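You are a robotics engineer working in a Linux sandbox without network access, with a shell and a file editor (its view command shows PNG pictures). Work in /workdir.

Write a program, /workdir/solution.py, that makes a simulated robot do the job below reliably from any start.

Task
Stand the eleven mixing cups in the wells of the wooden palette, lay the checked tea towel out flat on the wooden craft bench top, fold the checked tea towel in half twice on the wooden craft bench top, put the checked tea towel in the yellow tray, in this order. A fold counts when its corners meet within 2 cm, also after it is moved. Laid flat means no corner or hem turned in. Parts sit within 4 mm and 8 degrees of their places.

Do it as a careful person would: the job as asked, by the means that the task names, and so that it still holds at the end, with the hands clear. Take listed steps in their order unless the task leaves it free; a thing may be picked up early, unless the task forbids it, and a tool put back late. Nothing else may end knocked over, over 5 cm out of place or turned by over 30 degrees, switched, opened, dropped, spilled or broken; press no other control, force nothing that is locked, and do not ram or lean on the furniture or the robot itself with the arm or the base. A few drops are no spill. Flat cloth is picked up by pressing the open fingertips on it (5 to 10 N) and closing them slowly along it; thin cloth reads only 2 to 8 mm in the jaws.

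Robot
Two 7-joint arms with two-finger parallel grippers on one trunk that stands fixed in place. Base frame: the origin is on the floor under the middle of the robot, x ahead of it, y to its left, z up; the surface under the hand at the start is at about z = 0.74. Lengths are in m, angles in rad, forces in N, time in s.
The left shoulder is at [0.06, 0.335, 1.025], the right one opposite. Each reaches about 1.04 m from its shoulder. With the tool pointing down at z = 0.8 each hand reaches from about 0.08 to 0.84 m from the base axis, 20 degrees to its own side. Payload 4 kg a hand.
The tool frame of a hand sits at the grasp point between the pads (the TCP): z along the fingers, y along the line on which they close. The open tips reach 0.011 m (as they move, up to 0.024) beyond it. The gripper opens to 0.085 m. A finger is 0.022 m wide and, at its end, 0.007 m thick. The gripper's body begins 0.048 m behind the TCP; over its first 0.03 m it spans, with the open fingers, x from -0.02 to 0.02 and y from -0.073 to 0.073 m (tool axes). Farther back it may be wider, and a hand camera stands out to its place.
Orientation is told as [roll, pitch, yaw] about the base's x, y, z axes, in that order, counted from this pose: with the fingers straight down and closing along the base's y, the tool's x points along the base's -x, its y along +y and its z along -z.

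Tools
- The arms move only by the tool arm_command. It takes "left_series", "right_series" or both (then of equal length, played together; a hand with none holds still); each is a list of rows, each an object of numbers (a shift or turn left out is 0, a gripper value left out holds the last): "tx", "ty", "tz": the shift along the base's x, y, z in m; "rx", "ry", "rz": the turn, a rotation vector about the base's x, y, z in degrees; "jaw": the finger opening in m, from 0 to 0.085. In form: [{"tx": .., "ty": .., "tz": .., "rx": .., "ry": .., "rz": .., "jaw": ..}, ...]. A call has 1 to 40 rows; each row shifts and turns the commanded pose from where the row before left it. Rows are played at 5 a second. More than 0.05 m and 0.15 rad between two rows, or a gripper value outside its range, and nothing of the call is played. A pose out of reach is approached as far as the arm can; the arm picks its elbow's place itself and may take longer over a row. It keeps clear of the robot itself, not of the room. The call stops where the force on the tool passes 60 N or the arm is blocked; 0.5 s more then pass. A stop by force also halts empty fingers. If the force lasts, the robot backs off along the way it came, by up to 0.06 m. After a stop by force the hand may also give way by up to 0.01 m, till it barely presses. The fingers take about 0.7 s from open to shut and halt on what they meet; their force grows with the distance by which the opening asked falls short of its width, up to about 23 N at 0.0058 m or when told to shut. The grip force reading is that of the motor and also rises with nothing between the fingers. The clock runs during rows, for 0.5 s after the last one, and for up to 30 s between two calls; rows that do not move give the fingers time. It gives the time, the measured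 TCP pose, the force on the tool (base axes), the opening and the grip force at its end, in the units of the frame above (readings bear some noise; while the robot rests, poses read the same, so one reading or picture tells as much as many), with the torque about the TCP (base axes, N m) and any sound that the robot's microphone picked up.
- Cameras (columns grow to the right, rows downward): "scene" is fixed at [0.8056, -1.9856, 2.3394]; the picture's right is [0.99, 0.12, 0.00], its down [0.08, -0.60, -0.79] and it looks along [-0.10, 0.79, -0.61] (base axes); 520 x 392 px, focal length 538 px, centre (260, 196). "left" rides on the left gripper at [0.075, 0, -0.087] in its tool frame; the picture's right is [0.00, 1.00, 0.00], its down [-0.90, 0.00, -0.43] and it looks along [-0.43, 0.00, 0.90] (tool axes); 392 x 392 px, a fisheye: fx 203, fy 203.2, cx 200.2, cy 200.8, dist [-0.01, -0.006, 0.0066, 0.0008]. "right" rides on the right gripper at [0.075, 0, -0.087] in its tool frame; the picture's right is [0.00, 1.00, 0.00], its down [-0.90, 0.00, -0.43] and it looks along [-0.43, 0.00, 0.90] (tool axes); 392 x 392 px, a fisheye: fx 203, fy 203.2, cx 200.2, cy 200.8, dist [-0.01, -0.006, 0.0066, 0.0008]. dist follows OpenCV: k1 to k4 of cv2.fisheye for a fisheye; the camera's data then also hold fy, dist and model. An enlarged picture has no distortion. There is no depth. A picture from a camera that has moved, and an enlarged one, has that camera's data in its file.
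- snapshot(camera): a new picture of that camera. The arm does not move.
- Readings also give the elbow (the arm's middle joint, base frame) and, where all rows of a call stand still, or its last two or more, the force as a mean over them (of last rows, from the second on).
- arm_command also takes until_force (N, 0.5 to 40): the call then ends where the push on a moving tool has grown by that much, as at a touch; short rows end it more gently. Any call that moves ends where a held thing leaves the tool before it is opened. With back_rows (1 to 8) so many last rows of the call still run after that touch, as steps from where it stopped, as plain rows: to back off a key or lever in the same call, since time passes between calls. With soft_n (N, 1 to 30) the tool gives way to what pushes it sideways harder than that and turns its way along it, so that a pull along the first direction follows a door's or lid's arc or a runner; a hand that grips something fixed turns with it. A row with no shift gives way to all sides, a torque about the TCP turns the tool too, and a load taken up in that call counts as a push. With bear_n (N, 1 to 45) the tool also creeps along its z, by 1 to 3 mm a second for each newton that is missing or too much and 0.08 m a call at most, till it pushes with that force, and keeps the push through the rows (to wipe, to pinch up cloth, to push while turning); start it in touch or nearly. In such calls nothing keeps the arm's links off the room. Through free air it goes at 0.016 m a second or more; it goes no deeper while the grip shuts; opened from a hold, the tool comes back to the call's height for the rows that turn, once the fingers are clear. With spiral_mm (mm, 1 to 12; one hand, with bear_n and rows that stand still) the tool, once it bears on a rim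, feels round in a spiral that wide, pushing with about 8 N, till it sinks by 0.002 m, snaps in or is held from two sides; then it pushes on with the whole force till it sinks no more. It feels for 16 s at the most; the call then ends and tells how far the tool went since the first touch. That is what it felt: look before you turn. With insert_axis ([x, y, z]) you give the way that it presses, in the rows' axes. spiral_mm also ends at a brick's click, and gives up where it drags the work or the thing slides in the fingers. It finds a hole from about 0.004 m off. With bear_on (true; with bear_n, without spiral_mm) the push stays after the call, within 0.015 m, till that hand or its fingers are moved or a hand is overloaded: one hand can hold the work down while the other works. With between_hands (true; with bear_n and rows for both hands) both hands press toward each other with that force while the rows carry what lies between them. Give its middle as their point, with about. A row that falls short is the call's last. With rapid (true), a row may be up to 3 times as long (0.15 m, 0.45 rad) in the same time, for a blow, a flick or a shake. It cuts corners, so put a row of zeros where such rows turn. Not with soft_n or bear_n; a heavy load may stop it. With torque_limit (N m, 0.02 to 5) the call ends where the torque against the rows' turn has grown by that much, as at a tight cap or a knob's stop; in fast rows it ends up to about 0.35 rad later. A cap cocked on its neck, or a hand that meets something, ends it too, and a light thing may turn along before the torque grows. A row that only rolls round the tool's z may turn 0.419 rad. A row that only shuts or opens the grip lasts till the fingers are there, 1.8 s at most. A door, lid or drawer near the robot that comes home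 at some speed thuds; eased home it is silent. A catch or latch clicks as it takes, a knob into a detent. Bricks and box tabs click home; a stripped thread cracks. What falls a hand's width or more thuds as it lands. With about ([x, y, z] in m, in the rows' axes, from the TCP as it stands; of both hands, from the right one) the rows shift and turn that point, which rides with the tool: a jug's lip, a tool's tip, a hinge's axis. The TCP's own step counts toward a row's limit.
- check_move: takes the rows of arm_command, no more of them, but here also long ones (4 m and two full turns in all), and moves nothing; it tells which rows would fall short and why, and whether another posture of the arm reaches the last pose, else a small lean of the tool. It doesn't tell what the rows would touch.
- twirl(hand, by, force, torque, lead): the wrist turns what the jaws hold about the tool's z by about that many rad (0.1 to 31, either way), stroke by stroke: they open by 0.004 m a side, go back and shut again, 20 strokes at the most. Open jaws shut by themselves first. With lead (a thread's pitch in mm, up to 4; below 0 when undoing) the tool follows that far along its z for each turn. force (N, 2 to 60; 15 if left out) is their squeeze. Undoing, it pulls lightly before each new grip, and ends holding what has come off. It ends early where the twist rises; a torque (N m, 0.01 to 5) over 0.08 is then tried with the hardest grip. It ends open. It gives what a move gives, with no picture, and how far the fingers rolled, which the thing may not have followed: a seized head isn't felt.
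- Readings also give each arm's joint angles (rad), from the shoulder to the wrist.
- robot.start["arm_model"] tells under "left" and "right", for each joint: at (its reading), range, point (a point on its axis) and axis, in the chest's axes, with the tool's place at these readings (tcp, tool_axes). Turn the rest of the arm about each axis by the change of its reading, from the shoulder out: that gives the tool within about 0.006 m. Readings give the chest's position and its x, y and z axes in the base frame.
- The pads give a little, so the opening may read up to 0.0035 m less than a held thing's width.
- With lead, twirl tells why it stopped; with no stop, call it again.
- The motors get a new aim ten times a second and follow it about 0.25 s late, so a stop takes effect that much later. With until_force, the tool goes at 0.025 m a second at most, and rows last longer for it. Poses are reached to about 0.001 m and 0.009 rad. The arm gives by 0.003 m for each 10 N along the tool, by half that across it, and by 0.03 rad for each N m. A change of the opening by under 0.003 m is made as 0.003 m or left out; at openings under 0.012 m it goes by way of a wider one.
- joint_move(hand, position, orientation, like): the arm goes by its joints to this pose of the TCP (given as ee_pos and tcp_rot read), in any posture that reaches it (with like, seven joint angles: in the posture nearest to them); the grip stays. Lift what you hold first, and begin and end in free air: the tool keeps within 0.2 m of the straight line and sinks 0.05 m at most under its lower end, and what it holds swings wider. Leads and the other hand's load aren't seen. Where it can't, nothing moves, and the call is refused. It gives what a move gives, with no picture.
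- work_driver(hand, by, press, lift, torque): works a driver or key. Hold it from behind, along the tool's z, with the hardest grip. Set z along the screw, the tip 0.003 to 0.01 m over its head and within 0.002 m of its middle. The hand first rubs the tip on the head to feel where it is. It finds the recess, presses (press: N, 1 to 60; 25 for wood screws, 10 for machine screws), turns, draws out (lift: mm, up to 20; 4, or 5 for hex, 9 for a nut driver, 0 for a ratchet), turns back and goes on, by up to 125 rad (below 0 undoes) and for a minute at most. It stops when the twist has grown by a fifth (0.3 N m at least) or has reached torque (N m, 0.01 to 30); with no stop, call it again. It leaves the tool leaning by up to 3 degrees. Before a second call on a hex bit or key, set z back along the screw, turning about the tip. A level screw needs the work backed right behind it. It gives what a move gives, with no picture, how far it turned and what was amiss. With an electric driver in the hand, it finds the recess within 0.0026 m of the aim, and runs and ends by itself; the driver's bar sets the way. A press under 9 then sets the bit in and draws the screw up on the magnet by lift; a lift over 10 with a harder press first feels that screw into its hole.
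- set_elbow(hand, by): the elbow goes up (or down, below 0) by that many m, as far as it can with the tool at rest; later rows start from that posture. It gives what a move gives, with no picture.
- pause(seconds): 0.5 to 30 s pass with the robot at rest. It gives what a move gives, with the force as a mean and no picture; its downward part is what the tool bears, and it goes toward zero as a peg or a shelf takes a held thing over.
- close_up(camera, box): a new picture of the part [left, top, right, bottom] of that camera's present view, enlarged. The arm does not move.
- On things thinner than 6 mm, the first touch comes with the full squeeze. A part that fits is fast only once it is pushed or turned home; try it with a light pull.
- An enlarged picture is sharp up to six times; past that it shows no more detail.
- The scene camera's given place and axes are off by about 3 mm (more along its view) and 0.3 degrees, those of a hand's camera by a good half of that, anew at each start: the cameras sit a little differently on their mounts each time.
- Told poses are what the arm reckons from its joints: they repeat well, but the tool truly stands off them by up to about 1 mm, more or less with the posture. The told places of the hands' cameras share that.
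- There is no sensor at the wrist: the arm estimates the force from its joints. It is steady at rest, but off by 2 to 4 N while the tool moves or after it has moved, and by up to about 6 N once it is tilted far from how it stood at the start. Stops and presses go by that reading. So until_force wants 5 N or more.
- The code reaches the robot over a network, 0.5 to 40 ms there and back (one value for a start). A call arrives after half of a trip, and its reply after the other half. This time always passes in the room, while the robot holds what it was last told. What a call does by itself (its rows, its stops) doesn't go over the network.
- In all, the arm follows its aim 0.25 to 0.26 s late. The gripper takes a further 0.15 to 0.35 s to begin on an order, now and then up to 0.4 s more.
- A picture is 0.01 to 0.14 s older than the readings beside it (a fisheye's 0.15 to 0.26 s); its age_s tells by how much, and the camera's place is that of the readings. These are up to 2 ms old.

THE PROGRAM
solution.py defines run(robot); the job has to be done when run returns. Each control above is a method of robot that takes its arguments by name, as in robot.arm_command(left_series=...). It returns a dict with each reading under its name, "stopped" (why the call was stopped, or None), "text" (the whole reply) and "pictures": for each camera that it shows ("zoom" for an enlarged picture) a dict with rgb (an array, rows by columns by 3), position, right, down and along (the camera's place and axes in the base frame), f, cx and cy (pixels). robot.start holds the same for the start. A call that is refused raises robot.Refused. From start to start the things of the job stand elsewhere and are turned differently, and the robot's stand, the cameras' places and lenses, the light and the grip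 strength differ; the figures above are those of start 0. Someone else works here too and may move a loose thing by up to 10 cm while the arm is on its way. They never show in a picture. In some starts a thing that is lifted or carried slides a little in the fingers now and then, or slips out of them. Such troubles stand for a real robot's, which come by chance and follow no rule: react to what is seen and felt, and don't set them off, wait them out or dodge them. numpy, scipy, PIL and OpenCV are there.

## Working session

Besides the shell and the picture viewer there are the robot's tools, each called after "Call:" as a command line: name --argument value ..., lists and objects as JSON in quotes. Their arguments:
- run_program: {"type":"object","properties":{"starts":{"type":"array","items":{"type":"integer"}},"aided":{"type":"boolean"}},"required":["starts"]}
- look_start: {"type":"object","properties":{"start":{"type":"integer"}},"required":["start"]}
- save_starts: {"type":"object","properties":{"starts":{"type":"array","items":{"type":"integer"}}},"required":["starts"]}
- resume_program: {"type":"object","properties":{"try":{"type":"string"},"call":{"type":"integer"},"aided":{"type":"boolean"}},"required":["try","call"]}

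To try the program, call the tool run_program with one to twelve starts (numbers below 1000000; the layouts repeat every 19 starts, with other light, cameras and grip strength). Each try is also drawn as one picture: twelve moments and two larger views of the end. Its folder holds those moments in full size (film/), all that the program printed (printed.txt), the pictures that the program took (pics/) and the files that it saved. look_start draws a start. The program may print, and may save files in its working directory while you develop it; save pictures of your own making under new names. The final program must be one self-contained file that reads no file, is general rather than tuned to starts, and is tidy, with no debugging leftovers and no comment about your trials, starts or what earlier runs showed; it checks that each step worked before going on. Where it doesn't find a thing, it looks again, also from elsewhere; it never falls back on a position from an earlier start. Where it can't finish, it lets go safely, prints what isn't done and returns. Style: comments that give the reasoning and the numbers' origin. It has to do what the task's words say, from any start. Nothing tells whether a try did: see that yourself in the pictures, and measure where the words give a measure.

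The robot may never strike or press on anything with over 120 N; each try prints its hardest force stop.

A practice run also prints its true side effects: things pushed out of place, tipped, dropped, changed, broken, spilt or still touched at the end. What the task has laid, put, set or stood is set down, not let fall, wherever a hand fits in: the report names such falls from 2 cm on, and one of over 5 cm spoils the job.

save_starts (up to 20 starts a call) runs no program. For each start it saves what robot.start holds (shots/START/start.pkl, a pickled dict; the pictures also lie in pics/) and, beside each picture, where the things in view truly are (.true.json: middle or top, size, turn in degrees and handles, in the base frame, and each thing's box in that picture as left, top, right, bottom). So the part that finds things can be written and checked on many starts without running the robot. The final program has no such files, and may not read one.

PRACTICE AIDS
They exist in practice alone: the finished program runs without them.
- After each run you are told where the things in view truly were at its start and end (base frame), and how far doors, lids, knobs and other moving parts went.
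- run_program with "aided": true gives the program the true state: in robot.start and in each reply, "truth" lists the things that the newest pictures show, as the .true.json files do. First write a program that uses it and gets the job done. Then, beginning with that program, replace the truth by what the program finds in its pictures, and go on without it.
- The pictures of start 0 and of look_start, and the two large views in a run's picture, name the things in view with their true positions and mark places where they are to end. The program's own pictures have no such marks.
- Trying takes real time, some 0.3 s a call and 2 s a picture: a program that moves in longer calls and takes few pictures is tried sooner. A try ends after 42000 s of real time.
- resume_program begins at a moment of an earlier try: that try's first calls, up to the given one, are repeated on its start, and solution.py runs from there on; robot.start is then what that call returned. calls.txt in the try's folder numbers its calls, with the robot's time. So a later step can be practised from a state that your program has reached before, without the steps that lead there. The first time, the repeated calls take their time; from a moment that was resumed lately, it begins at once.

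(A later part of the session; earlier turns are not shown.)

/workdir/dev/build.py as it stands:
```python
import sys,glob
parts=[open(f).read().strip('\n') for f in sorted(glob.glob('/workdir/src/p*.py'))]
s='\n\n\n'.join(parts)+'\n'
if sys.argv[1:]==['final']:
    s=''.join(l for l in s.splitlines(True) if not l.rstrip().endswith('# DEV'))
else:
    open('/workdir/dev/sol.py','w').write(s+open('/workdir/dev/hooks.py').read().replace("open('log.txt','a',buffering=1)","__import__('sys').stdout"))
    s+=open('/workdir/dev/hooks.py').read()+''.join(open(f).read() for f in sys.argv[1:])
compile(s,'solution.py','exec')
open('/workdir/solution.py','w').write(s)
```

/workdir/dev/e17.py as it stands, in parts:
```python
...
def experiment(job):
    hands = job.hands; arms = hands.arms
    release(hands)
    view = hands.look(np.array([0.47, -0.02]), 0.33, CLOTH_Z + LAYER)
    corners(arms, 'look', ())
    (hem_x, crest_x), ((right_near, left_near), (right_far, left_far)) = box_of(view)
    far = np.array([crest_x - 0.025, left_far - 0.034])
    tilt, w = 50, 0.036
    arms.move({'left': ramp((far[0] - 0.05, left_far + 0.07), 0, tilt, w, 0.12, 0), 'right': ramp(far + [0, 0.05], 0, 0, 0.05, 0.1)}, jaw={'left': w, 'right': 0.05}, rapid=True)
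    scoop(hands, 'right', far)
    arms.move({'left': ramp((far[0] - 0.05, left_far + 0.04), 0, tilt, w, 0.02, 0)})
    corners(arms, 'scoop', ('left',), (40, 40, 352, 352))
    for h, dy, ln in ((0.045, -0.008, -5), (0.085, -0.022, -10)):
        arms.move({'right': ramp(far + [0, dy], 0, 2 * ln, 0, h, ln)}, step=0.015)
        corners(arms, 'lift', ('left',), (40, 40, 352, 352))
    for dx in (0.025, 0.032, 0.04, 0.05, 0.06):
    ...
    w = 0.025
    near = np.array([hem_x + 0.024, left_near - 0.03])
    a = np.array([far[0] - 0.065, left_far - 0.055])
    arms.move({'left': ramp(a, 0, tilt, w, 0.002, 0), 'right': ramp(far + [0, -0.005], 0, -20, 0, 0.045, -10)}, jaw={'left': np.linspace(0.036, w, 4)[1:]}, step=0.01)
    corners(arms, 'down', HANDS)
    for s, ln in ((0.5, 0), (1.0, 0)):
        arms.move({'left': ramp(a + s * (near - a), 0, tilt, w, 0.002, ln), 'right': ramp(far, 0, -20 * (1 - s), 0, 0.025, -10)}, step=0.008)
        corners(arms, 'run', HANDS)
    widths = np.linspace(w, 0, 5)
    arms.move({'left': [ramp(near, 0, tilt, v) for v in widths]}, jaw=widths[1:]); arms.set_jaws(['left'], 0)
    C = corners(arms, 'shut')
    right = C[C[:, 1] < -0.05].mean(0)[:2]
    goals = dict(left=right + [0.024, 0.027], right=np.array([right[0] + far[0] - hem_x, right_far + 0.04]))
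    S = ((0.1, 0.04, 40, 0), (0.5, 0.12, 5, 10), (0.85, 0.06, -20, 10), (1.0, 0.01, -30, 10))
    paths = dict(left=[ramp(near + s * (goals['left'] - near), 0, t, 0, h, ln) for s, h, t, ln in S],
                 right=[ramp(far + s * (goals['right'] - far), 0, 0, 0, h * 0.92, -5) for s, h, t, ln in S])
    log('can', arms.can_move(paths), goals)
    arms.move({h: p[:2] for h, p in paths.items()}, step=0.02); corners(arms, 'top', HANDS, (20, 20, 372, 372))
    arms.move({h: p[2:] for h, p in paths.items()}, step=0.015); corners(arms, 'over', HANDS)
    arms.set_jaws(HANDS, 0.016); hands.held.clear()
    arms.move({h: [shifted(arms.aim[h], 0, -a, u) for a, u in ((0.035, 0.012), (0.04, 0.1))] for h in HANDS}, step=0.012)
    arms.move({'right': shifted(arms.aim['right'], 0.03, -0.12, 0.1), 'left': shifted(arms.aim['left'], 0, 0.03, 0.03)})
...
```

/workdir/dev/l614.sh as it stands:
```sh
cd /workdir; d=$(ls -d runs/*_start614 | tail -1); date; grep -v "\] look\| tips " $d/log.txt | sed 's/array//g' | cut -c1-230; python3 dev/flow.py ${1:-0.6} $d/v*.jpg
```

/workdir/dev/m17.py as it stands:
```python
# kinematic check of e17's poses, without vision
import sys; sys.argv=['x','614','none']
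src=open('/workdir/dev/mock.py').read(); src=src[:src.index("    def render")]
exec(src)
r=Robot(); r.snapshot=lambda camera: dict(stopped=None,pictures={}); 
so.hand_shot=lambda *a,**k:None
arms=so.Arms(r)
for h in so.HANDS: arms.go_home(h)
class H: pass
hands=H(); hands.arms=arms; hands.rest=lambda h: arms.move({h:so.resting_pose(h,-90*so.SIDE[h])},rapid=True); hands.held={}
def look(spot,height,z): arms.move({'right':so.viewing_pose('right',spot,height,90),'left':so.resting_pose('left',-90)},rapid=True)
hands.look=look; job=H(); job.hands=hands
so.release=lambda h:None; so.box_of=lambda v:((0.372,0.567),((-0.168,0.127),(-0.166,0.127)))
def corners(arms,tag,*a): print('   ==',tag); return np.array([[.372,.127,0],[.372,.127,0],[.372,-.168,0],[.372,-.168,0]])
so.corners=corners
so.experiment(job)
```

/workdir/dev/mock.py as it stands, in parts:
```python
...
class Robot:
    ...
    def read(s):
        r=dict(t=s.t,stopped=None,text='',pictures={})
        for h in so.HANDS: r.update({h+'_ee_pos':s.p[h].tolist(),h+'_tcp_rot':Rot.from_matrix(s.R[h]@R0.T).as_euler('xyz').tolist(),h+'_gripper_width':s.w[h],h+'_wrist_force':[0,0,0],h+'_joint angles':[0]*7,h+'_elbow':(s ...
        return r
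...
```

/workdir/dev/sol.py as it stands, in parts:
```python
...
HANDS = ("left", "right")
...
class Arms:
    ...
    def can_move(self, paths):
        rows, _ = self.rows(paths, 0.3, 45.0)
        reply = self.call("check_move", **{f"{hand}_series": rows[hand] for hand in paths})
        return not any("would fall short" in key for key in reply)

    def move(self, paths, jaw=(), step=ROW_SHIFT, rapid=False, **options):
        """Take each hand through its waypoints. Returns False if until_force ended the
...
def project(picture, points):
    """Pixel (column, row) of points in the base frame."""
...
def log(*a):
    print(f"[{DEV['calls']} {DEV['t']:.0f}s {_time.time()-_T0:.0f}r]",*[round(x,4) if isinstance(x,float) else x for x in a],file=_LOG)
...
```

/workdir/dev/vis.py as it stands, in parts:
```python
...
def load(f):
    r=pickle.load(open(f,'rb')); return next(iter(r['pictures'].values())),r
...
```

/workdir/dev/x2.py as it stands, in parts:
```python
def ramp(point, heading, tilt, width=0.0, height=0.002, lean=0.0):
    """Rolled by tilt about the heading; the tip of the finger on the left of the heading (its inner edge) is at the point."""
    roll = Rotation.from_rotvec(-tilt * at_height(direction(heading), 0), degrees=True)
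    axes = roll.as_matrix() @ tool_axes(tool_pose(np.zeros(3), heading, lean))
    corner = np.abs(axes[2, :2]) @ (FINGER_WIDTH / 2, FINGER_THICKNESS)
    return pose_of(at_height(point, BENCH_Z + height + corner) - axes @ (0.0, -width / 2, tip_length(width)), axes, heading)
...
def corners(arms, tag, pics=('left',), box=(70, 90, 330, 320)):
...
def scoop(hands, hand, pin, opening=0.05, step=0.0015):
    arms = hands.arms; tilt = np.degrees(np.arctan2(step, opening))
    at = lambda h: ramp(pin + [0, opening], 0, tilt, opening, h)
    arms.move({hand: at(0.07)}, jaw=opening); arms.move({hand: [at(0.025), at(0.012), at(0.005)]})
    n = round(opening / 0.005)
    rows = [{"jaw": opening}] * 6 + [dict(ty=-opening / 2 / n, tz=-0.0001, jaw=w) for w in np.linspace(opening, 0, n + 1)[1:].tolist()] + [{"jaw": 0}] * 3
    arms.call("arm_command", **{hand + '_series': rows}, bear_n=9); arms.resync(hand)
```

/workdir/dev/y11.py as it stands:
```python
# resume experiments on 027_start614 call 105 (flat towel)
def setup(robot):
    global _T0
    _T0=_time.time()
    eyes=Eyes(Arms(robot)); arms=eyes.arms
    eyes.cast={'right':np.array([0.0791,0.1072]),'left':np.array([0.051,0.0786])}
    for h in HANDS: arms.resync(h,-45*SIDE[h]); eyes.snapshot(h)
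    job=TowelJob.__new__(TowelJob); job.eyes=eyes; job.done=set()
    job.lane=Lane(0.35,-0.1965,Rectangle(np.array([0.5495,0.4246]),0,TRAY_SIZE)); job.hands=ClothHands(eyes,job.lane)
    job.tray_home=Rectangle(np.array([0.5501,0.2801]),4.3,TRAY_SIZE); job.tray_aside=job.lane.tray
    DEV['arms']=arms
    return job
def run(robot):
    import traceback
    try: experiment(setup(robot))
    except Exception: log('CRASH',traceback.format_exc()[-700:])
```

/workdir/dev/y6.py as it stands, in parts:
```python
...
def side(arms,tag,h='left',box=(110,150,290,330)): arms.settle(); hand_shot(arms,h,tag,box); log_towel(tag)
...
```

```bash
cd /workdir && sh dev/l614.sh 1.0
```

```text
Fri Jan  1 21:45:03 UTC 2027
[11 188s 23r]   TRUE  [[0.372, 0.129, 0.743], [0.374, 0.124, 0.741], [0.377, -0.173, 0.741], [0.376, -0.163, 0.742]] 0.51 0.753
[12 188s 24r] box [0.374 0.573] [([-0.171,  0.127]), ([-0.169,  0.123])]
[13 192s 27r]   ELBOW y 0.4509
[19 201s 86r] scoop GAP 303 [[393, 137, 743], [400, 130, 741], [379, -166, 741], [379, -156, 742]] [0.0361, 0.0029] [-1.1 -0.2  2. ]
[22 204s 107r] lift GAP 301 [[416, 133, 743], [421, 124, 741], [379, -166, 741], [379, -156, 742]] [0.0361, 0.0029] [-1.1 -0.2  2.1]
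[25 206s 131r] lift GAP 292 [[470, 118, 741], [481, 103, 741], [379, -159, 741], [378, -149, 742]] [0.0361, 0.0029] [-1.1 -0.1  2. ]
[26 206s 131r] dx 0.025
[30 210s 164r] half GAP 292 [[470, 118, 741], [481, 103, 741], [379, -159, 741], [378, -149, 742]] [0.0361, 0.0029] [-1.4 -0.7  1.1]
[34 212s 198r] in GAP 285 [[480, 107, 741], [488, 94, 742], [379, -159, 741], [378, -149, 742]] [0.0356, 0.0029] [-1.7  8.  -0.1]
[38 215s 226r] down GAP 285 [[421, 118, 781], [468, 90, 741], [379, -161, 741], [379, -151, 742]] [0.0244, 0.0029] [ 1.1 -1.3  1.1]
[42 218s 258r] run GAP 266 [[391, 99, 798], [416, 85, 767], [379, -161, 741], [379, -151, 742]] [0.0244, 0.0029] [-0.9 -0.6  0.4]
[43 220s 273r]   ELBOW y 0.5083
[46 221s 285r] run GAP 261 [[380, 93, 800], [384, 78, 779], [379, -161, 741], [379, -151, 742]] [0.0244, 0.0029] [ 2.4 -2.1  1.8]
[50 225s 324r] shut GAP 279 [[398, 114, 786], [407, 95, 758], [379, -161, 741], [379, -151, 742]] [0.0, 0.0029] [-0.2 -0.3  2.6]
[51 225s 325r]   !! check_move  left hand would fall short: row 2, 3, 4 (row 2: the arm would meet the other arm; short by 0.013 m and 0.07 rad; no clear posture reaches the last pose from here)
[51 225s 325r] can False {'left': ([ 0.403, -0.129]), 'right': ([ 0.553, -0.129])}
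[52 228s 351r]   !! arm_command  left hand out of reach, approached as far as the arm can: row 10 (row 10: the arm would meet the other arm; short by 0.012 m and 0.052 rad)
[52 228s 351r] CRASH Traceback (most recent call last):
  File "solution.py", line 2266, in run
    try: experiment(setup(robot))
         ~~~~~~~~~~^^^^^^^^^^^^^^
  File "solution.py", line 2342, in experiment
    arms.move({h: p[:2] for h, p in paths.items()}, step=0.02); corners(arms, 'top', HANDS, (20, 20, 372, 372))
    ~~~~~~~~~^^^^^^^^^^^^^^^^^^^^^^^^^^^^^^^^^^^^^^^^^^^^^^^^^
  File "solution.py", line 279, in move
    raise (Slipped if "left the tool" in why else Trouble)(why)
<run_path>.Trouble: left hand out of reach, approached as far as the arm can: row 10 (row 10: the arm would meet the other arm; short by 0.012 m and 0.052 rad)

(1576, 1576, 3)
```

View /workdir/view/m.jpg

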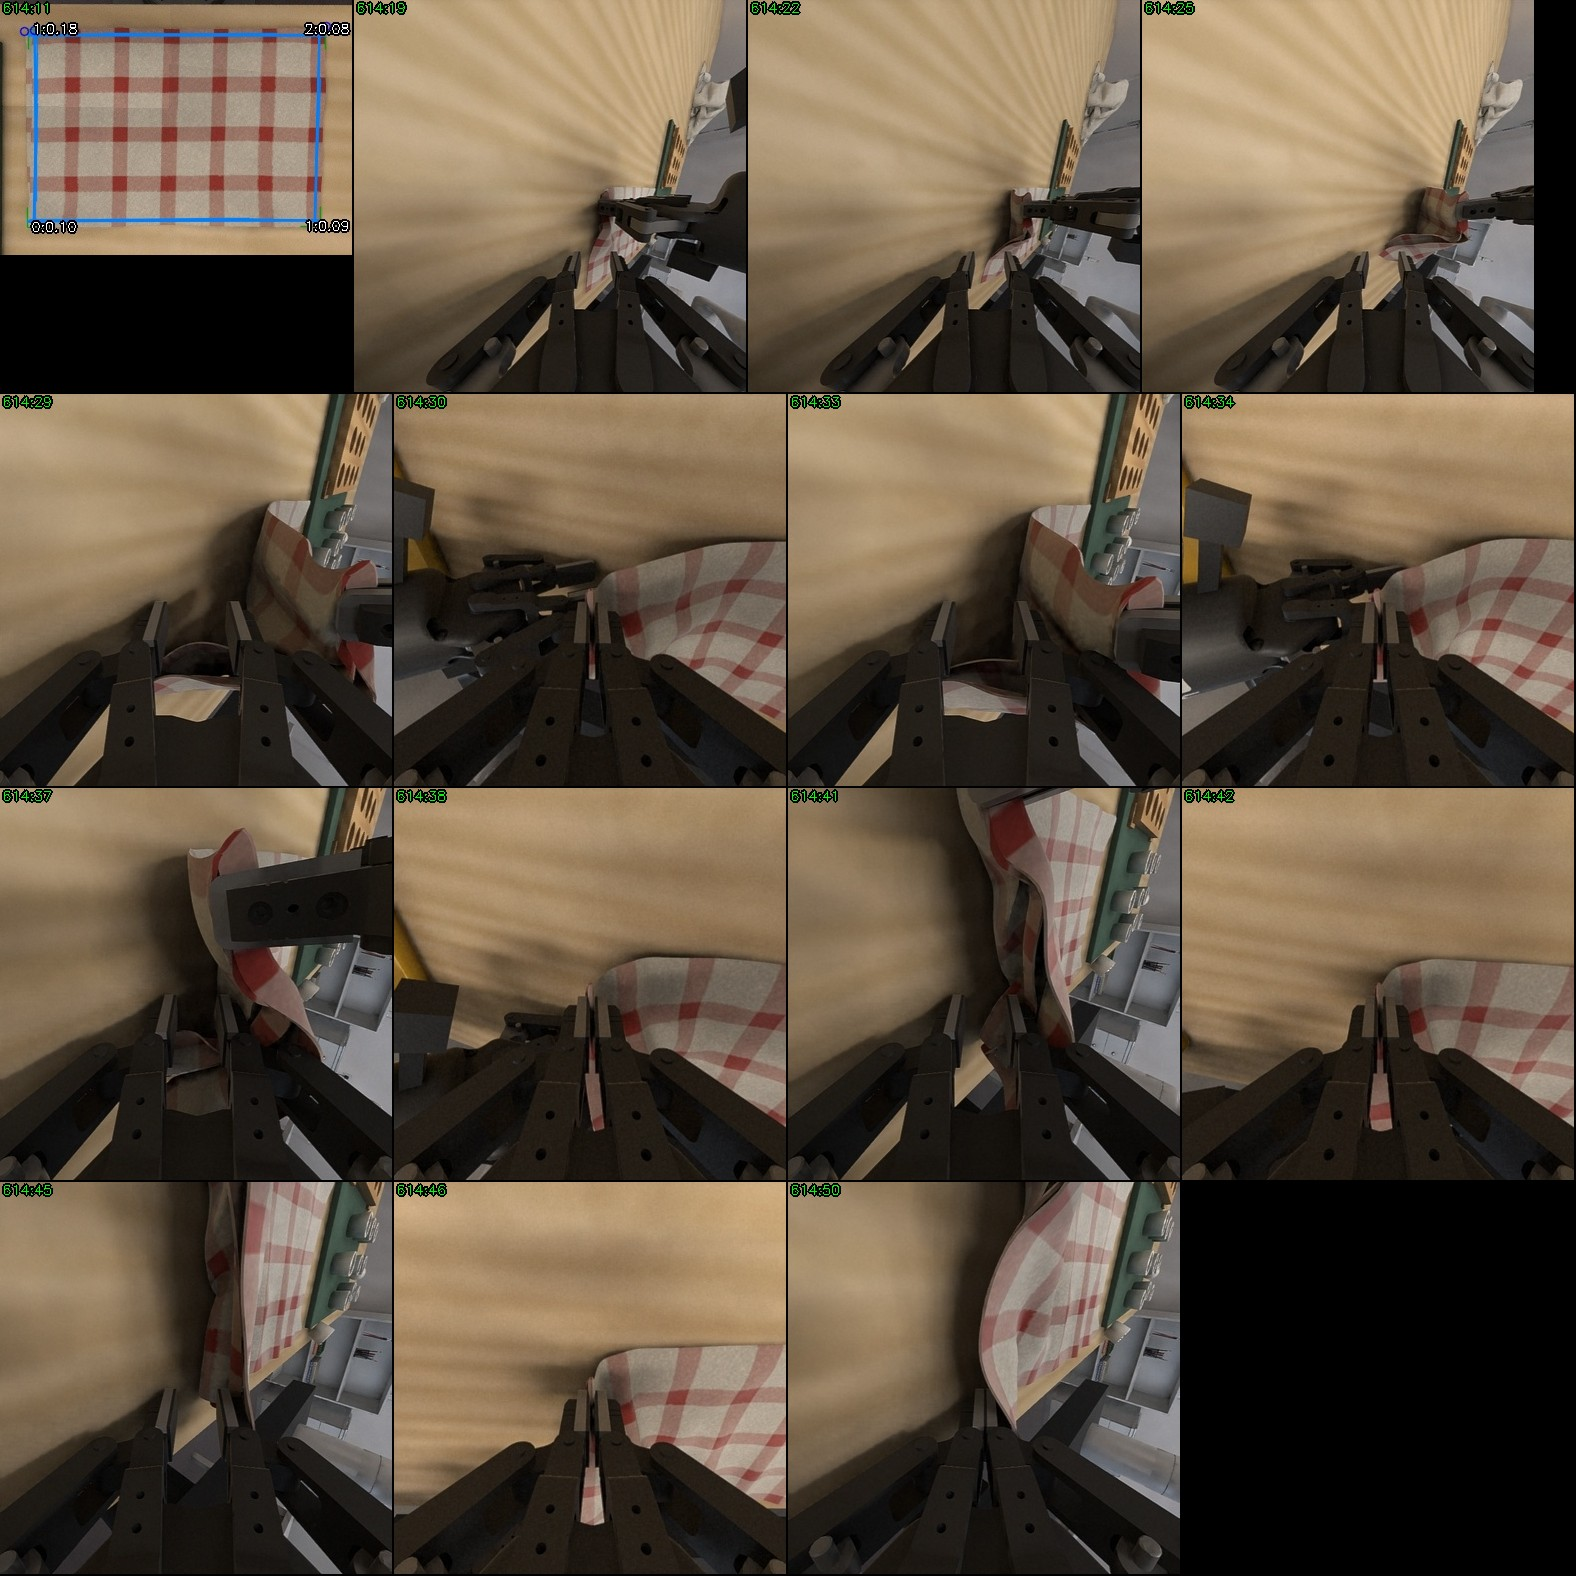

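```bash
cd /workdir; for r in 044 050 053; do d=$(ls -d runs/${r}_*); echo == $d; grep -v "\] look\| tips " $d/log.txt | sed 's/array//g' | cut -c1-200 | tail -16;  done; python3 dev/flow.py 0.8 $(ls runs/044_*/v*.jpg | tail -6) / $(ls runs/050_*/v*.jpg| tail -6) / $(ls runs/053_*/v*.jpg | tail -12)
```

```text
== runs/044_start654
[50 481s 429r]   TRUE  [[0.372, -0.17, 0.757], [0.377, -0.158, 0.756], [0.375, -0.172, 0.741], [0.376, -0.162, 0.744]] 0.26 0.761
[50 481s 429r]   layers [[2.0, 2.0], [2.0, -16.0], [2.0, -10.0]]
[50 481s 429r] RESULT est 17.9
[50 481s 429r] RESULT [10. 13. 21.] share 0.252 body [ 1. -0.] box [4. 6.]
[50 481s 429r]   layers [[2.0, 2.0], [2.0, -16.0], [2.0, -10.0]]
[50 481s 429r] CRASH Traceback (most recent call last):
  File "solution.py", line 2287, in run
    try: experiment(setup(robot))
         ~~~~~~~~~~^^^^^^^^^^^^^^
  File "solution.py", line 2291, in experiment
    packet=fold_again(job.hands,strip); job.check_folds(packet)
                                        ~~~~~~~~~~~~~~~^^^^^^^^
  File "solution.py", line 2108, in check_folds
    raise Trouble("the corners of the folded towel do not meet")
<run_path>.Trouble: the corners of the folded towel do not meet

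== runs/050_start654
[93 546s 979r]   elbow right [ 0.1077 -0.0457 -0.0357]
[101 553s 992r]   TRUE  [[0.371, 0.148, 0.765], [0.383, 0.156, 0.774], [0.37, 0.115, 0.745], [0.371, 0.128, 0.749]] 0.26 0.776
[101 553s 992r] in tray by -0.017
[101 553s 992r]   layers [[2.0, 2.0], [-2.0, -28.0], [-2.0, -17.0]]
[101 553s 992r] RESULT est 30.1
[101 553s 992r] RESULT [14. 26. 52.] share 0.25 body [ 1. -2.] box [5. 2.]
[101 553s 992r]   layers [[2.0, 2.0], [-2.0, -28.0], [-2.0, -17.0]]
[105 559s 1003r] yellow tray Rectangle(centre=([0.4663, 0.1742]), angle=0.0, size=(0.27149993896484376, 0.21299995422363283))
[108 562s 1010r] follow tray [ 0.0012 -0.0008  0.0025]
[117 573s 1052r] yellow tray Rectangle(centre=([0.6172, 0.0833]), angle=-28.995960235595703, size=(0.2657630615234375, 0.21538618469238283))
[124 577s 1066r]   TRUE  [[0.52, 0.108, 0.765], [0.534, 0.111, 0.774], [0.502, 0.079, 0.745], [0.509, 0.09, 0.749]] 0.26 0.775
[124 577s 1066r] in tray by -0.0164
[124 577s 1066r]   layers [[2.0, 2.0], [-2.0, 4.0], [0.0, 4.0]]
[124 577s 1066r] RESULT est 4.1
[124 577s 1066r] RESULT [14. 26. 54.] share 0.251 body [ 2. -1.] box [5. 2.]
[124 577s 1066r]   layers [[2.0, 2.0], [-2.0, 4.0], [0.0, 4.0]]
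== runs/053_start654
[32 467s 758r]   TRUE shut [[0.373, 0.124, 0.742], [0.373, 0.117, 0.741], [0.384, -0.161, 0.746], [0.381, -0.137, 0.771]] 0.46 0.771
[33 469s 790r]   lifted [0.0028, 0.0092]
[34 472s 858r]   TRUE carried [[0.387, -0.115, 0.761], [0.397, -0.113, 0.764], [0.382, -0.115, 1.012], [0.375, -0.093, 1.039]] 0.08 1.053
[36 472s 862r]   TRUE hang [[0.381, -0.104, 0.762], [0.395, -0.108, 0.763], [0.382, -0.115, 1.012], [0.375, -0.093, 1.039]] 0.08 1.053
[37 477s 972r]   TRUE carried [[0.359, -0.043, 0.741], [0.387, -0.065, 0.741], [0.377, 0.065, 0.838], [0.377, 0.086, 0.864]] 0.3 0.865
[40 479s 1002r] tail [[ 0.3606 -0.0547]
 [ 0.5553 -0.0664]] [[-0.0127  0.1226]
 [-0.0127  0.1076]]
[41 481s 1052r]   TRUE carried [[0.36, -0.046, 0.741], [0.387, -0.066, 0.741], [0.367, -0.034, 0.758], [0.37, -0.013, 0.785]] 0.27 0.785
[43 481s 1057r]   TRUE over [[0.36, -0.046, 0.741], [0.387, -0.066, 0.741], [0.366, -0.033, 0.757], [0.37, -0.013, 0.785]] 0.27 0.785
[48 485s 1096r]   TRUE left [[0.36, -0.046, 0.741], [0.386, -0.067, 0.741], [0.364, -0.039, 0.743], [0.362, -0.032, 0.769]] 0.27 0.77
[55 489s 1116r]   TRUE  [[0.36, -0.046, 0.741], [0.386, -0.067, 0.741], [0.364, -0.039, 0.743], [0.362, -0.032, 0.769]] 0.27 0.77
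[55 489s 1116r]   layers [[2.0, 2.0], [0.0, -18.0], [0.0, -1.0]]
[55 489s 1116r] RESULT est 19.9
[55 489s 1116r] RESULT [ 8. 31. 51.] share 0.26 body [4. 3.] box [15.  7.]
[55 489s 1116r]   layers [[2.0, 2.0], [0.0, -18.0], [0.0, -1.0]]
(1264, 1807, 3)
```

View /workdir/view/m.jpg

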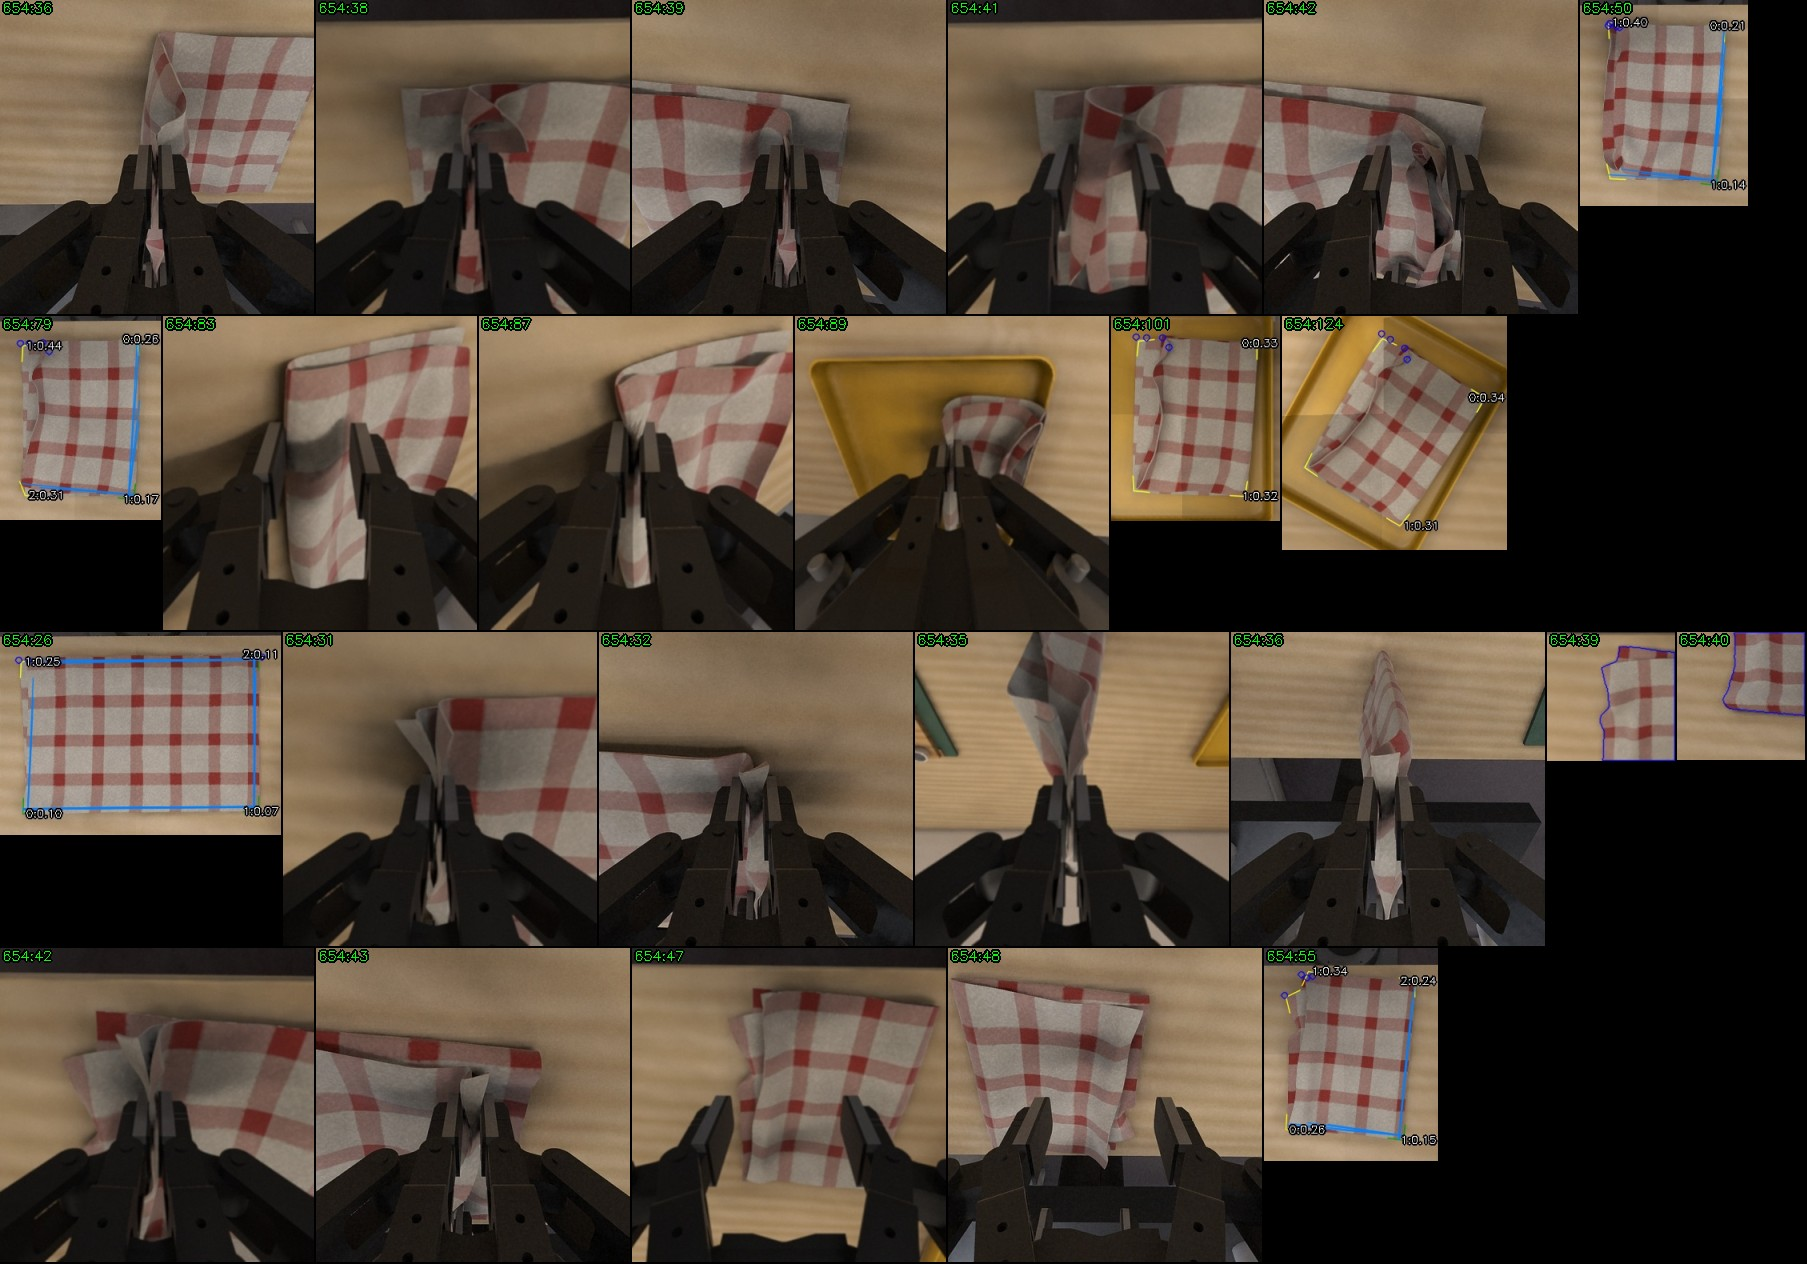

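```bash
cd /workdir && ls runs/065_start614/pics | tail -40 | tr '\n' ' '; sed -n 1,60p src/p2_views.py; cat runs/065_start614/pics/$(ls runs/065_start614/pics | grep json | tail -1) | head -30
```

```text
156_right.json 156_right.png 157_zoom.json 157_zoom.png 158_zoom.json 158_zoom.png 159_zoom.json 159_zoom.png 160_zoom.json 160_zoom.png 161_right.json 161_right.png 169_zoom.json 169_zoom.png 173_zoom.json 173_zoom.png 176_zoom.json 176_zoom.png 180_zoom.json 180_zoom.png 181_zoom.json 181_zoom.png 184_zoom.json 184_zoom.png 185_zoom.json 185_zoom.png 189_zoom.json 189_zoom.png 190_zoom.json 190_zoom.png 193_zoom.json 193_zoom.png 194_zoom.json 194_zoom.png 197_zoom.json 197_zoom.png 198_zoom.json 198_zoom.png 202_zoom.json 202_zoom.png # ----------------------------------------------------------------------------------------
# Cameras and top views
# ----------------------------------------------------------------------------------------

WOOD_COLOUR = np.array([0.10, 0.18])  # the bench's redness and yellowness, if grey has none


def camera_coordinates(picture, points):
    offset = np.asarray(points, float) - picture["position"]
    return offset @ picture["right"], offset @ picture["down"], offset @ picture["along"]


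def project(picture, points):
    """Pixel (column, row) of points in the base frame."""
    x, y, z = camera_coordinates(picture, points)
    if picture.get("model") == "fisheye":
        radius = np.hypot(x, y) + 1e-12
        angle = np.arctan2(radius, z)
        scale = angle * np.polyval([*picture["dist"][::-1], 1.0], angle ** 2) / radius
    else:
        scale = 1.0 / np.maximum(z, 1e-6)
    return np.stack([picture["cx"] + picture["f"] * x * scale,
                     picture["cy"] + picture.get("fy", picture["f"]) * y * scale], axis=-1)


def along_ray(eye, points, z):
    """Where the lines of sight to these points pass a height."""
    return eye + (points - eye) * (eye[2] - z) / (eye[2] - points[..., 2:])


def colours(rgb, cast, blur=0.8):
    """Redness log(R/G), yellowness log(G/B) and log brightness. Ratios are the same in sun
    and shade, and a camera's colour cast only adds a constant to them."""
    logs = np.log(cv2.GaussianBlur(rgb.astype(np.float32), (0, 0), blur) + 4.0)
    ratios = -np.diff(logs) - np.float32(cast)
    return ratios[..., 0], ratios[..., 1], logs.max(axis=-1)


def disc(radius):
    size = 2 * max(1, round(radius)) + 1
    return cv2.getStructuringElement(cv2.MORPH_ELLIPSE, (size, size))


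def opened(mask, radius):
    return cv2.morphologyEx(mask.astype(np.uint8), cv2.MORPH_OPEN, disc(radius)) > 0


def closed(mask, radius):
    return cv2.morphologyEx(mask.astype(np.uint8), cv2.MORPH_CLOSE, disc(radius)) > 0


def largest_part(mask, weight=None):
    """The connected part of a mask that is biggest, or that holds most of `weight`."""
    labels, count = ndimage.label(mask)
    sizes = ndimage.sum(mask if weight is None else weight, labels, range(1, count + 1))
    return labels == 1 + np.argmax(sizes) if count else mask


class TopView:
    """Hand camera pictures projected onto a level plane: rows run along x, columns along y.
{"position": [0.4724, 0.1808, 0.8184], "right": [-0.0012, -0.6403, 0.7681], "down": [-0.9021, 0.3321, 0.2754], "along": [-0.4314, -0.6927, -0.5781], "f": 221.8, "cx": 196.2, "cy": 187.4, "age_s": 0.237}
```

```bash
cd /workdir && cat > dev/side.py <<'E'
# python3 dev/side.py DIR y0 x0 x1 z1 pic... : rectify onto the plane y=y0, seen from the left (x grows to the left->flip so that x grows right)
import sys,json,numpy as np,cv2
sys.path.insert(0,'/workdir/dev'); import os; os.chdir('/tmp'); import sol as so
d,y0,x0,x1,z1=sys.argv[1],*map(float,sys.argv[2:6]); out=[]
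for n in sys.argv[6:]:
    p={k:(np.array(v) if isinstance(v,list) else v) for k,v in json.load(open(f'/workdir/{d}/pics/{n}.json')).items()}; im=cv2.imread(f'/workdir/{d}/pics/{n}.png')
    c=0.0004; X,Z=np.meshgrid(np.arange(x0,x1,c),np.arange(z1,0.72,-c)); uv=so.project(p,np.dstack([X,X*0+y0,Z])).astype(np.float32)
    o=cv2.remap(im,uv[...,0],uv[...,1],cv2.INTER_CUBIC); o=np.uint8(255*(o/255.)**0.7)
    for x in np.arange(np.ceil(x0*50)/50,x1,0.02):
        cv2.putText(o,f'{x*1000:.0f}',(int((x-x0)/c)-12,o.shape[0]-4),0,0.35,(0,255,0))
        for z in np.arange(0.74,z1,0.02): cv2.circle(o,(int((x-x0)/c),int((z1-z)/c)),1,(0,255,0),-1)
    out.append(o)
W=3; out+=[out[0]*0]*(-len(out)%W); cv2.imwrite('/workdir/view/m.jpg',np.vstack([np.hstack(out[i:i+W]) for i in range(0,len(out),W)]))
E
python3 dev/side.py runs/065_start614 0.10 0.38 0.60 0.87 169_zoom 173_zoom 176_zoom
```

```text
(no output)
```

View /workdir/view/m.jpg

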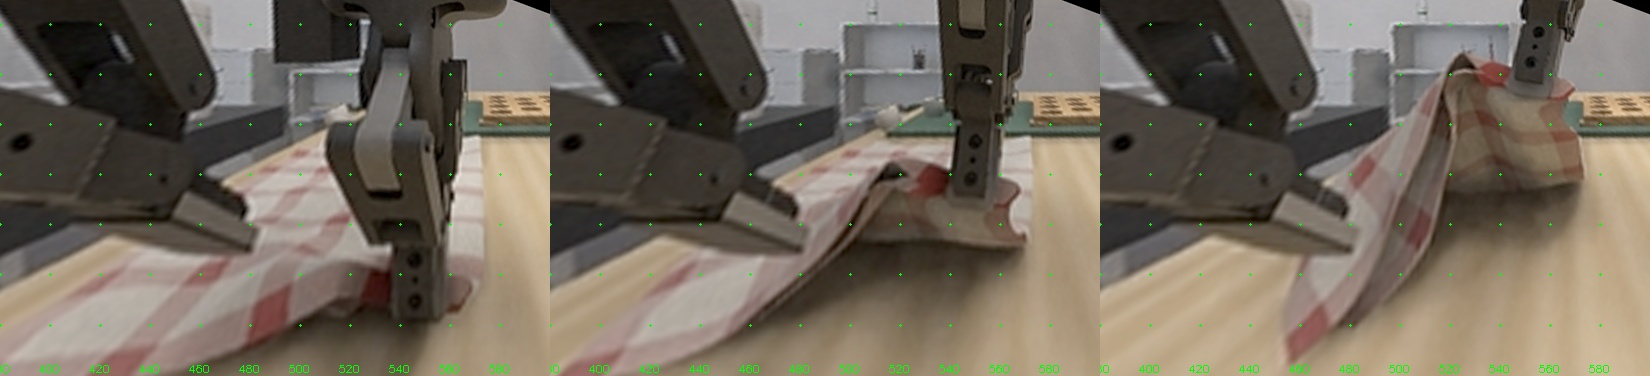

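```bash
cd /workdir && grep -h "ridge\|fold 2\|scoop" runs/044_start654/log.txt runs/045_start654/log.txt runs/050_start654/log.txt | sed 's/array//g' | cut -c1-250; grep -n "def fold_again" -A62 src_bak13/p8_towel_job.py; grep -n "def scoop" -A40 src_bak13/p7_towel_hands.py
```

```text
[11 413s 17r]   ridge [('left', ([ 0.4403, -0.1068]), 1, 10), ('right', ([ 0.6529, -0.1042]), 1, -10)]
[26 456s 265r] == fold 2 [([0.5394, 0.0889]), ([0.4119, 0.0888])] [([ 0.5383, -0.1408]), ([ 0.4108, -0.1388])]
[27 456s 267r]   ridge [('left', ([0.412 , 0.1138]), -180, 0), ('right', ([0.5396, 0.1139]), 0, -10)]
[11 413s 18r]   ridge [('left', ([ 0.4401, -0.1068]), 1, 10), ('right', ([ 0.6529, -0.1043]), 1, -10)]
[26 454s 307r] == fold 2 [([0.5265, 0.0898]), ([0.4189, 0.0898])] [([ 0.5255, -0.1398]), ([ 0.418 , -0.1378])]
[27 454s 309r]   ridge [('left', ([0.419 , 0.1148]), -180, -10), ('right', ([0.5266, 0.1148]), 0, 0)]
[90 523s 673r]   ridge [('left', ([ 0.5457, -0.028 ]), -6, 0), ('right', ([ 0.4174, -0.0135]), 174, -10)]
[11 413s 17r]   ridge [('left', ([ 0.4403, -0.1068]), 1, 10), ('right', ([ 0.6529, -0.1042]), 1, -10)]
[26 454s 371r] == fold 2 [([0.5356, 0.0848]), ([0.4182, 0.0828])] [([ 0.5365, -0.1278]), ([ 0.4191, -0.1268])]
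[27 454s 373r]   ridge [('left', ([0.4181, 0.1078]), -179, 0), ('right', ([0.5355, 0.1098]), 1, -10)]
[80 516s 730r]   ridge [('left', ([ 0.5356, -0.0296]), -1, 0), ('right', ([ 0.4064, -0.0281]), 179, -10)]
246:def fold_again(hands, strip):
247-    """Carry the strip's left end over on to its right end, so that the fold faces the tray. A
248-    pinch from above would shift one layer against the other. So the inner fingers pin both, and
249-    the outer ones start on the bare bench and sweep both hems up against them."""
250-    view, (away, left) = strip.view, strip.axes
251-    u, v = strip.axes @ (view.edge - view.centre).T
252-    reach, opening = dev_choice('reach'), 0.05
253-    pins, goals = [], []
254-    for place in np.percentile(u, [90, 10]) + [-0.03, dev_choice('inset2')]:
255-        # Where one layer sticks out at one end, it falls short at the other.
256-        right_end, left_end = np.percentile(v[np.abs(u - place) < 0.012], [15, 85])
257-        pin = min(right_end + TOWEL_WIDTH, left_end) - reach
258-        pins.append(view.centre + place * away + pin * left)
259-        goals.append(view.centre + place * away + (right_end + left_end - pin + 0.007) * left)
260-    start, end = np.mean(pins, axis=0), np.mean(goals, axis=0)
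261-    log('== fold 2', pins, goals)  # DEV
262-    # On a triangular path the lifted half hangs slack, and does not pull at the other.
263-    stations = [(start + share * (end - start), height, 0, share) for share, height in (
264-        (0.15, 0.05), (0.5, 0.11), (0.85, 0.055), (1.0, 0.012))]
265-    ridge = hands.plan_ridge(pins + opening / 2 * left, opening, -left, stations, -1, dev_choice('step'))
266-    hands.pinch(ridge.grips)
267-    hands.carry(ridge, stations)
268-    both_shots(hands.arms, 'over')  # DEV
269-    hands.leave(-left, 0.0)
270-    both_shots(hands.arms, 'left')  # DEV
271-    outward = [unit(grip.point - ridge.middle) for grip in ridge.grips]
272-    corners = [view.centre + out * (TOWEL_LENGTH / 4 - 0.01) + np.percentile(v, 5) * left for out in outward]
273-    hands.iron([replace(grip, point=corner + 0.045 * left, opening=0.0, step=0.0, travel=-0.04 * left)
274-                for grip, corner in zip(ridge.grips, corners)])
275-    packet = replace(strip, stripes=-strip.stripes, size=strip.size / (1, 2))
276-    return packet.seen_in(hands.look(view.centre - TOWEL_WIDTH / 4 * left, 0.3, CLOTH_Z + 3 * LAYER))
277-
278-
279-def put_in_tray(hands, view):
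280-    """Take the folded towel by its last fold and draw it low over the rim of the tray, which
281-    stands next to it: if it hung, its inner layers could slide out. That fold is a loop 2 cm
282-    high, and tilted fingers get under it and over it, where a pinch would shift the layers."""
283-    way, extent = view.box.leftward
284-    edge, tilt, opening = view.box.centre + extent / 2 * way, 35, 0.03
285-    log('== carry')  # DEV
286-    cosine, sine = direction(tilt)
287-
288-    def wedge(depth, width, height=0.0):
289-        """The station with the upper fingertips this far in from the edge, the lower ones on the bench."""
290-        return edge - (depth - width / 2 * cosine) * way, height + (FINGER_THICKNESS + width / 2) * sine, tilt
291-
292-    depth = dev_choice('depth3')
293-    taking = [wedge(0.012, opening, 0.06), wedge(0.012, opening),
294-              *(wedge(depth, share * opening) for share in (1.0, 0.65, 0.3))]
295-    end = hands.lane.tray.centre + (PACKET_SIZE[1] / 2 - 0.02) * way
296-    # Upright hands slacken the upper layers, which then ride on the lowest one.
297-    drawing = [(taking[-1][0], 0.016, 0), (edge, 0.05, 0), (end - 0.08 * way, 0.05, -5),
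298-               (end - 0.02 * way, 0.03, -15), (end, 0.019, -15)]
299-    ends = edge + (PACKET_SIZE[0] / 2 - 0.033) * np.outer([1, -1], direction(bearing(way) - 90))
300-    ridge = hands.plan_ridge(ends, opening, way, taking + drawing, -1)
301-    hands.clamp(ridge, taking)
302-    hands.carry(ridge, drawing[:3]); hand_shot(hands.arms, 'left', 'over', (70, 100, 330, 360)); drawing = drawing[3:]  # DEV
303-    hands.carry(ridge, drawing)
304-    hands.leave(way)
```

```bash
cd /workdir && python3 - <<'E'
s=open('dev/e17.py').read()
a=s.index("    tilt, w = 50"); b=s.index("    widths = np.linspace(w, 0, 5)")
s=s[:a]+'''    tilt, w, dx = 50, 0.06, 0.054
    arms.move({'left': ramp((far[0] - dx, left_far + 0.07), 0, tilt, w, 0.12), 'right': ramp(far + [0, 0.05], 0, 0, 0.05, 0.1)}, jaw={'left': w, 'right': 0.05}, rapid=True)
    scoop(hands, 'right', far)
    arms.move({'left': ramp((far[0] - dx, left_far + 0.05), 0, tilt, w, 0.03), 'right': ramp(far + [0, -0.003], 0, -15, 0, 0.028, -8)}, step=0.02)
    corners(arms, 'lift', ('left',), (100, 100, 320, 320))
    entry = [ramp((far[0] - dx, left_far + y), 0, tilt, w, h) for y, h in ((0.01, 0.02), (0.005, 0.001), (-0.045, 0.001))]
    log('entry', arms.can_move({'left': entry}))
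    arms.move({'left': entry[:2]}, step=0.01); corners(arms, 'half', HANDS)
    arms.move({'left': entry[2:]}, step=0.008); corners(arms, 'in', HANDS)
    w = 0.03
    near = np.array([hem_x + 0.026, left_near - 0.028])
    a = np.array([far[0] - dx - 0.015, left_far - 0.045])
    arms.move({'left': ramp(a, 0, tilt, w), 'right': ramp(far, 0, -10, 0, 0.02, -8)}, jaw={'left': np.linspace(0.06, w, 4)[1:]}, step=0.006)
    corners(arms, 'down')
    for s in (0.5, 1.0):
        arms.move({'left': ramp(a + s * (near - a), 0, tilt, w)}, step=0.008)
        corners(arms, 'run')
'''+s[b:]
a=s.index("    S = ((0.1"); b=s.index("    arms.move({h: p[:2]")
s=s[:a]+'''    S = ((0.1, 0.04, 40, 0.3), (0.5, 0.12, 5, 1), (0.85, 0.06, -20, 1), (1.0, 0.01, -30, 0.7)); found = []
    for ll, rl, roll in itertools.product((10, 20, 30), (-5, -15, -25), (0, -20)):
        paths = dict(left=[ramp(near + s * (goals['left'] - near), 0, t, 0, h, ln * ll) for s, h, t, ln in S],
                     right=[ramp(far + s * (goals['right'] - far), 0, roll, 0, h * 0.92, ln * rl) for s, h, t, ln in S])
        if arms.can_move(paths): found.append((ll, rl, roll, paths))
        if len(found) > 2: break
    log('can', [f[:3] for f in found], goals); paths = found[0][3]
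'''+s[b:]
open('dev/e18.py','w').write(s)
E
python3 dev/build.py dev/y11.py dev/x2.py dev/e18.py && KIN=1 python3 dev/m17.py | cut -c1-190
```

```text
3 clear 0.252 | l [0.42  0.34  1.006] span,q5,q6,q6,q7,ely [0.51 0.02 1.24 1.39 1.58 0.34] | r [ 0.47  -0.095  0.959] span,q5,q6,q6,q7,ely [ 0.55  0.18  1.22  1.38  0.9  -0.28]
   == look
4 clear 0.035 | l [0.488 0.174 0.885] span,q5,q6,q6,q7,ely [0.48 0.93 1.07 1.22 1.52 0.41] | r [0.542 0.118 0.837] span,q5,q6,q6,q7,ely [ 0.68  0.18  1.19  1.31  0.79 -0.09]
5 clear 0.032 | r [0.542 0.118 0.808] span,q5,q6,q6,q7,ely [ 0.68  0.02  1.29  1.29  0.74 -0.08]
6 clear 0.030 | r [0.542 0.118 0.743] span,q5,q6,q6,q7,ely [ 0.67  0.02  1.16  1.24  0.74 -0.07]
7 clear 0.030 | r [0.542 0.093 0.742] span,q5,q6,q6,q7,ely [ 0.67  0.02  1.1   1.16  0.74 -0.07]
8 clear 0.061 | l [0.488 0.154 0.795] span,q5,q6,q6,q7,ely [0.44 1.04 0.92 1.05 1.07 0.42] | r [0.542 0.09  0.771] span,q5,q6,q6,q7,ely [ 0.65  0.19  1.02  1.07  0.67 -0.1 ]
   == lift
10 clear 0.028 | l [0.488 0.109 0.766] span,q5,q6,q6,q7,ely [0.43 1.15 0.81 0.9  1.12 0.42]
   == half
11 clear -0.007 | l [0.488 0.059 0.766] span,q5,q6,q6,q7,ely [0.43 1.24 0.73 0.8  1.12 0.4 ]
   == in
12 clear -0.004 | l [0.473 0.072 0.758] span,q5,q6,q6,q7,ely [0.43 1.26 0.72 0.73 1.19 0.39] | r [0.542 0.093 0.762] span,q5,q6,q6,q7,ely [ 0.65  0.18  1.04  1.1   0.53 -0.14]
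   == down
13 clear 0.006 | l [0.436 0.08  0.758] span,q5,q6,q6,q7,ely [0.41 1.34 0.68 0.71 1.34 0.41]
   == run
14 clear 0.032 | l [0.398 0.089 0.758] span,q5,q6,q6,q7,ely [0.37 1.43 0.64 0.67 1.5  0.42]
   == run
15 clear 0.057 | l [0.398 0.099 0.747] span,q5,q6,q6,q7,ely [0.34 1.43 0.64 0.65 1.53 0.43]
16 clear 0.064 | l [0.398 0.099 0.747] span,q5,q6,q6,q7,ely [0.34 1.42 0.65 0.65 1.53 0.43]
   == shut
20 clear 0.035 | l [ 0.397 -0.021  0.862] span,q5,q6,q6,q7,ely [0.46 1.53 0.31 0.69 1.5  0.41] | r [ 0.542 -0.016  0.851] span,q5,q6,q6,q7,ely [ 0.65  0.11  1.11  1.24  0.67 -0.11]
   == top
21 clear 0.024 | l [ 0.396 -0.141  0.754] span,q5,q6,q6,q7,ely [0.71 0.29 0.75 1.66 0.94 0.11] | r [ 0.542 -0.126  0.749] span,q5,q6,q6,q7,ely [ 0.62  0.04  0.86  1.21  0.52 -0.18]
   == over
22 clear 0.043 | l [ 0.396 -0.141  0.754] span,q5,q6,q6,q7,ely [ 0.71  0.21  1.66  1.66  0.94 -0.06] | r [ 0.542 -0.126  0.749] span,q5,q6,q6,q7,ely [ 0.55  0.02  0.86  0.86  0.37 -0.22]
23 clear 0.036 | l [ 0.384 -0.154  0.85 ] span,q5,q6,q6,q7,ely [ 0.72  0.22  1.71  1.88  0.97 -0.05] | r [ 0.542 -0.166  0.849] span,q5,q6,q6,q7,ely [ 0.55  0.02  0.85  1.06  0.35 -0.22]
24 clear 0.041 | l [ 0.384 -0.124  0.88 ] span,q5,q6,q6,q7,ely [ 0.72  0.18  1.8   1.86  0.91 -0.04] | r [ 0.572 -0.286  0.949] span,q5,q6,q6,q7,ely [ 0.59  0.01  1.12  1.33  0.25 -0.27]
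25 clear 0.075 | l [0.42  0.34  1.006] span,q5,q6,q6,q7,ely [0.67 0.12 1.15 1.66 1.71 0.31]
26 clear 0.324 | l [0.42  0.34  1.006] span,q5,q6,q6,q7,ely [0.48 0.09 1.25 1.25 1.71 0.31] | r [ 0.46  -0.165  0.929] span,q5,q6,q6,q7,ely [ 0.58  0.19  1.08  1.31  1.01 -0.32]
   == END
```

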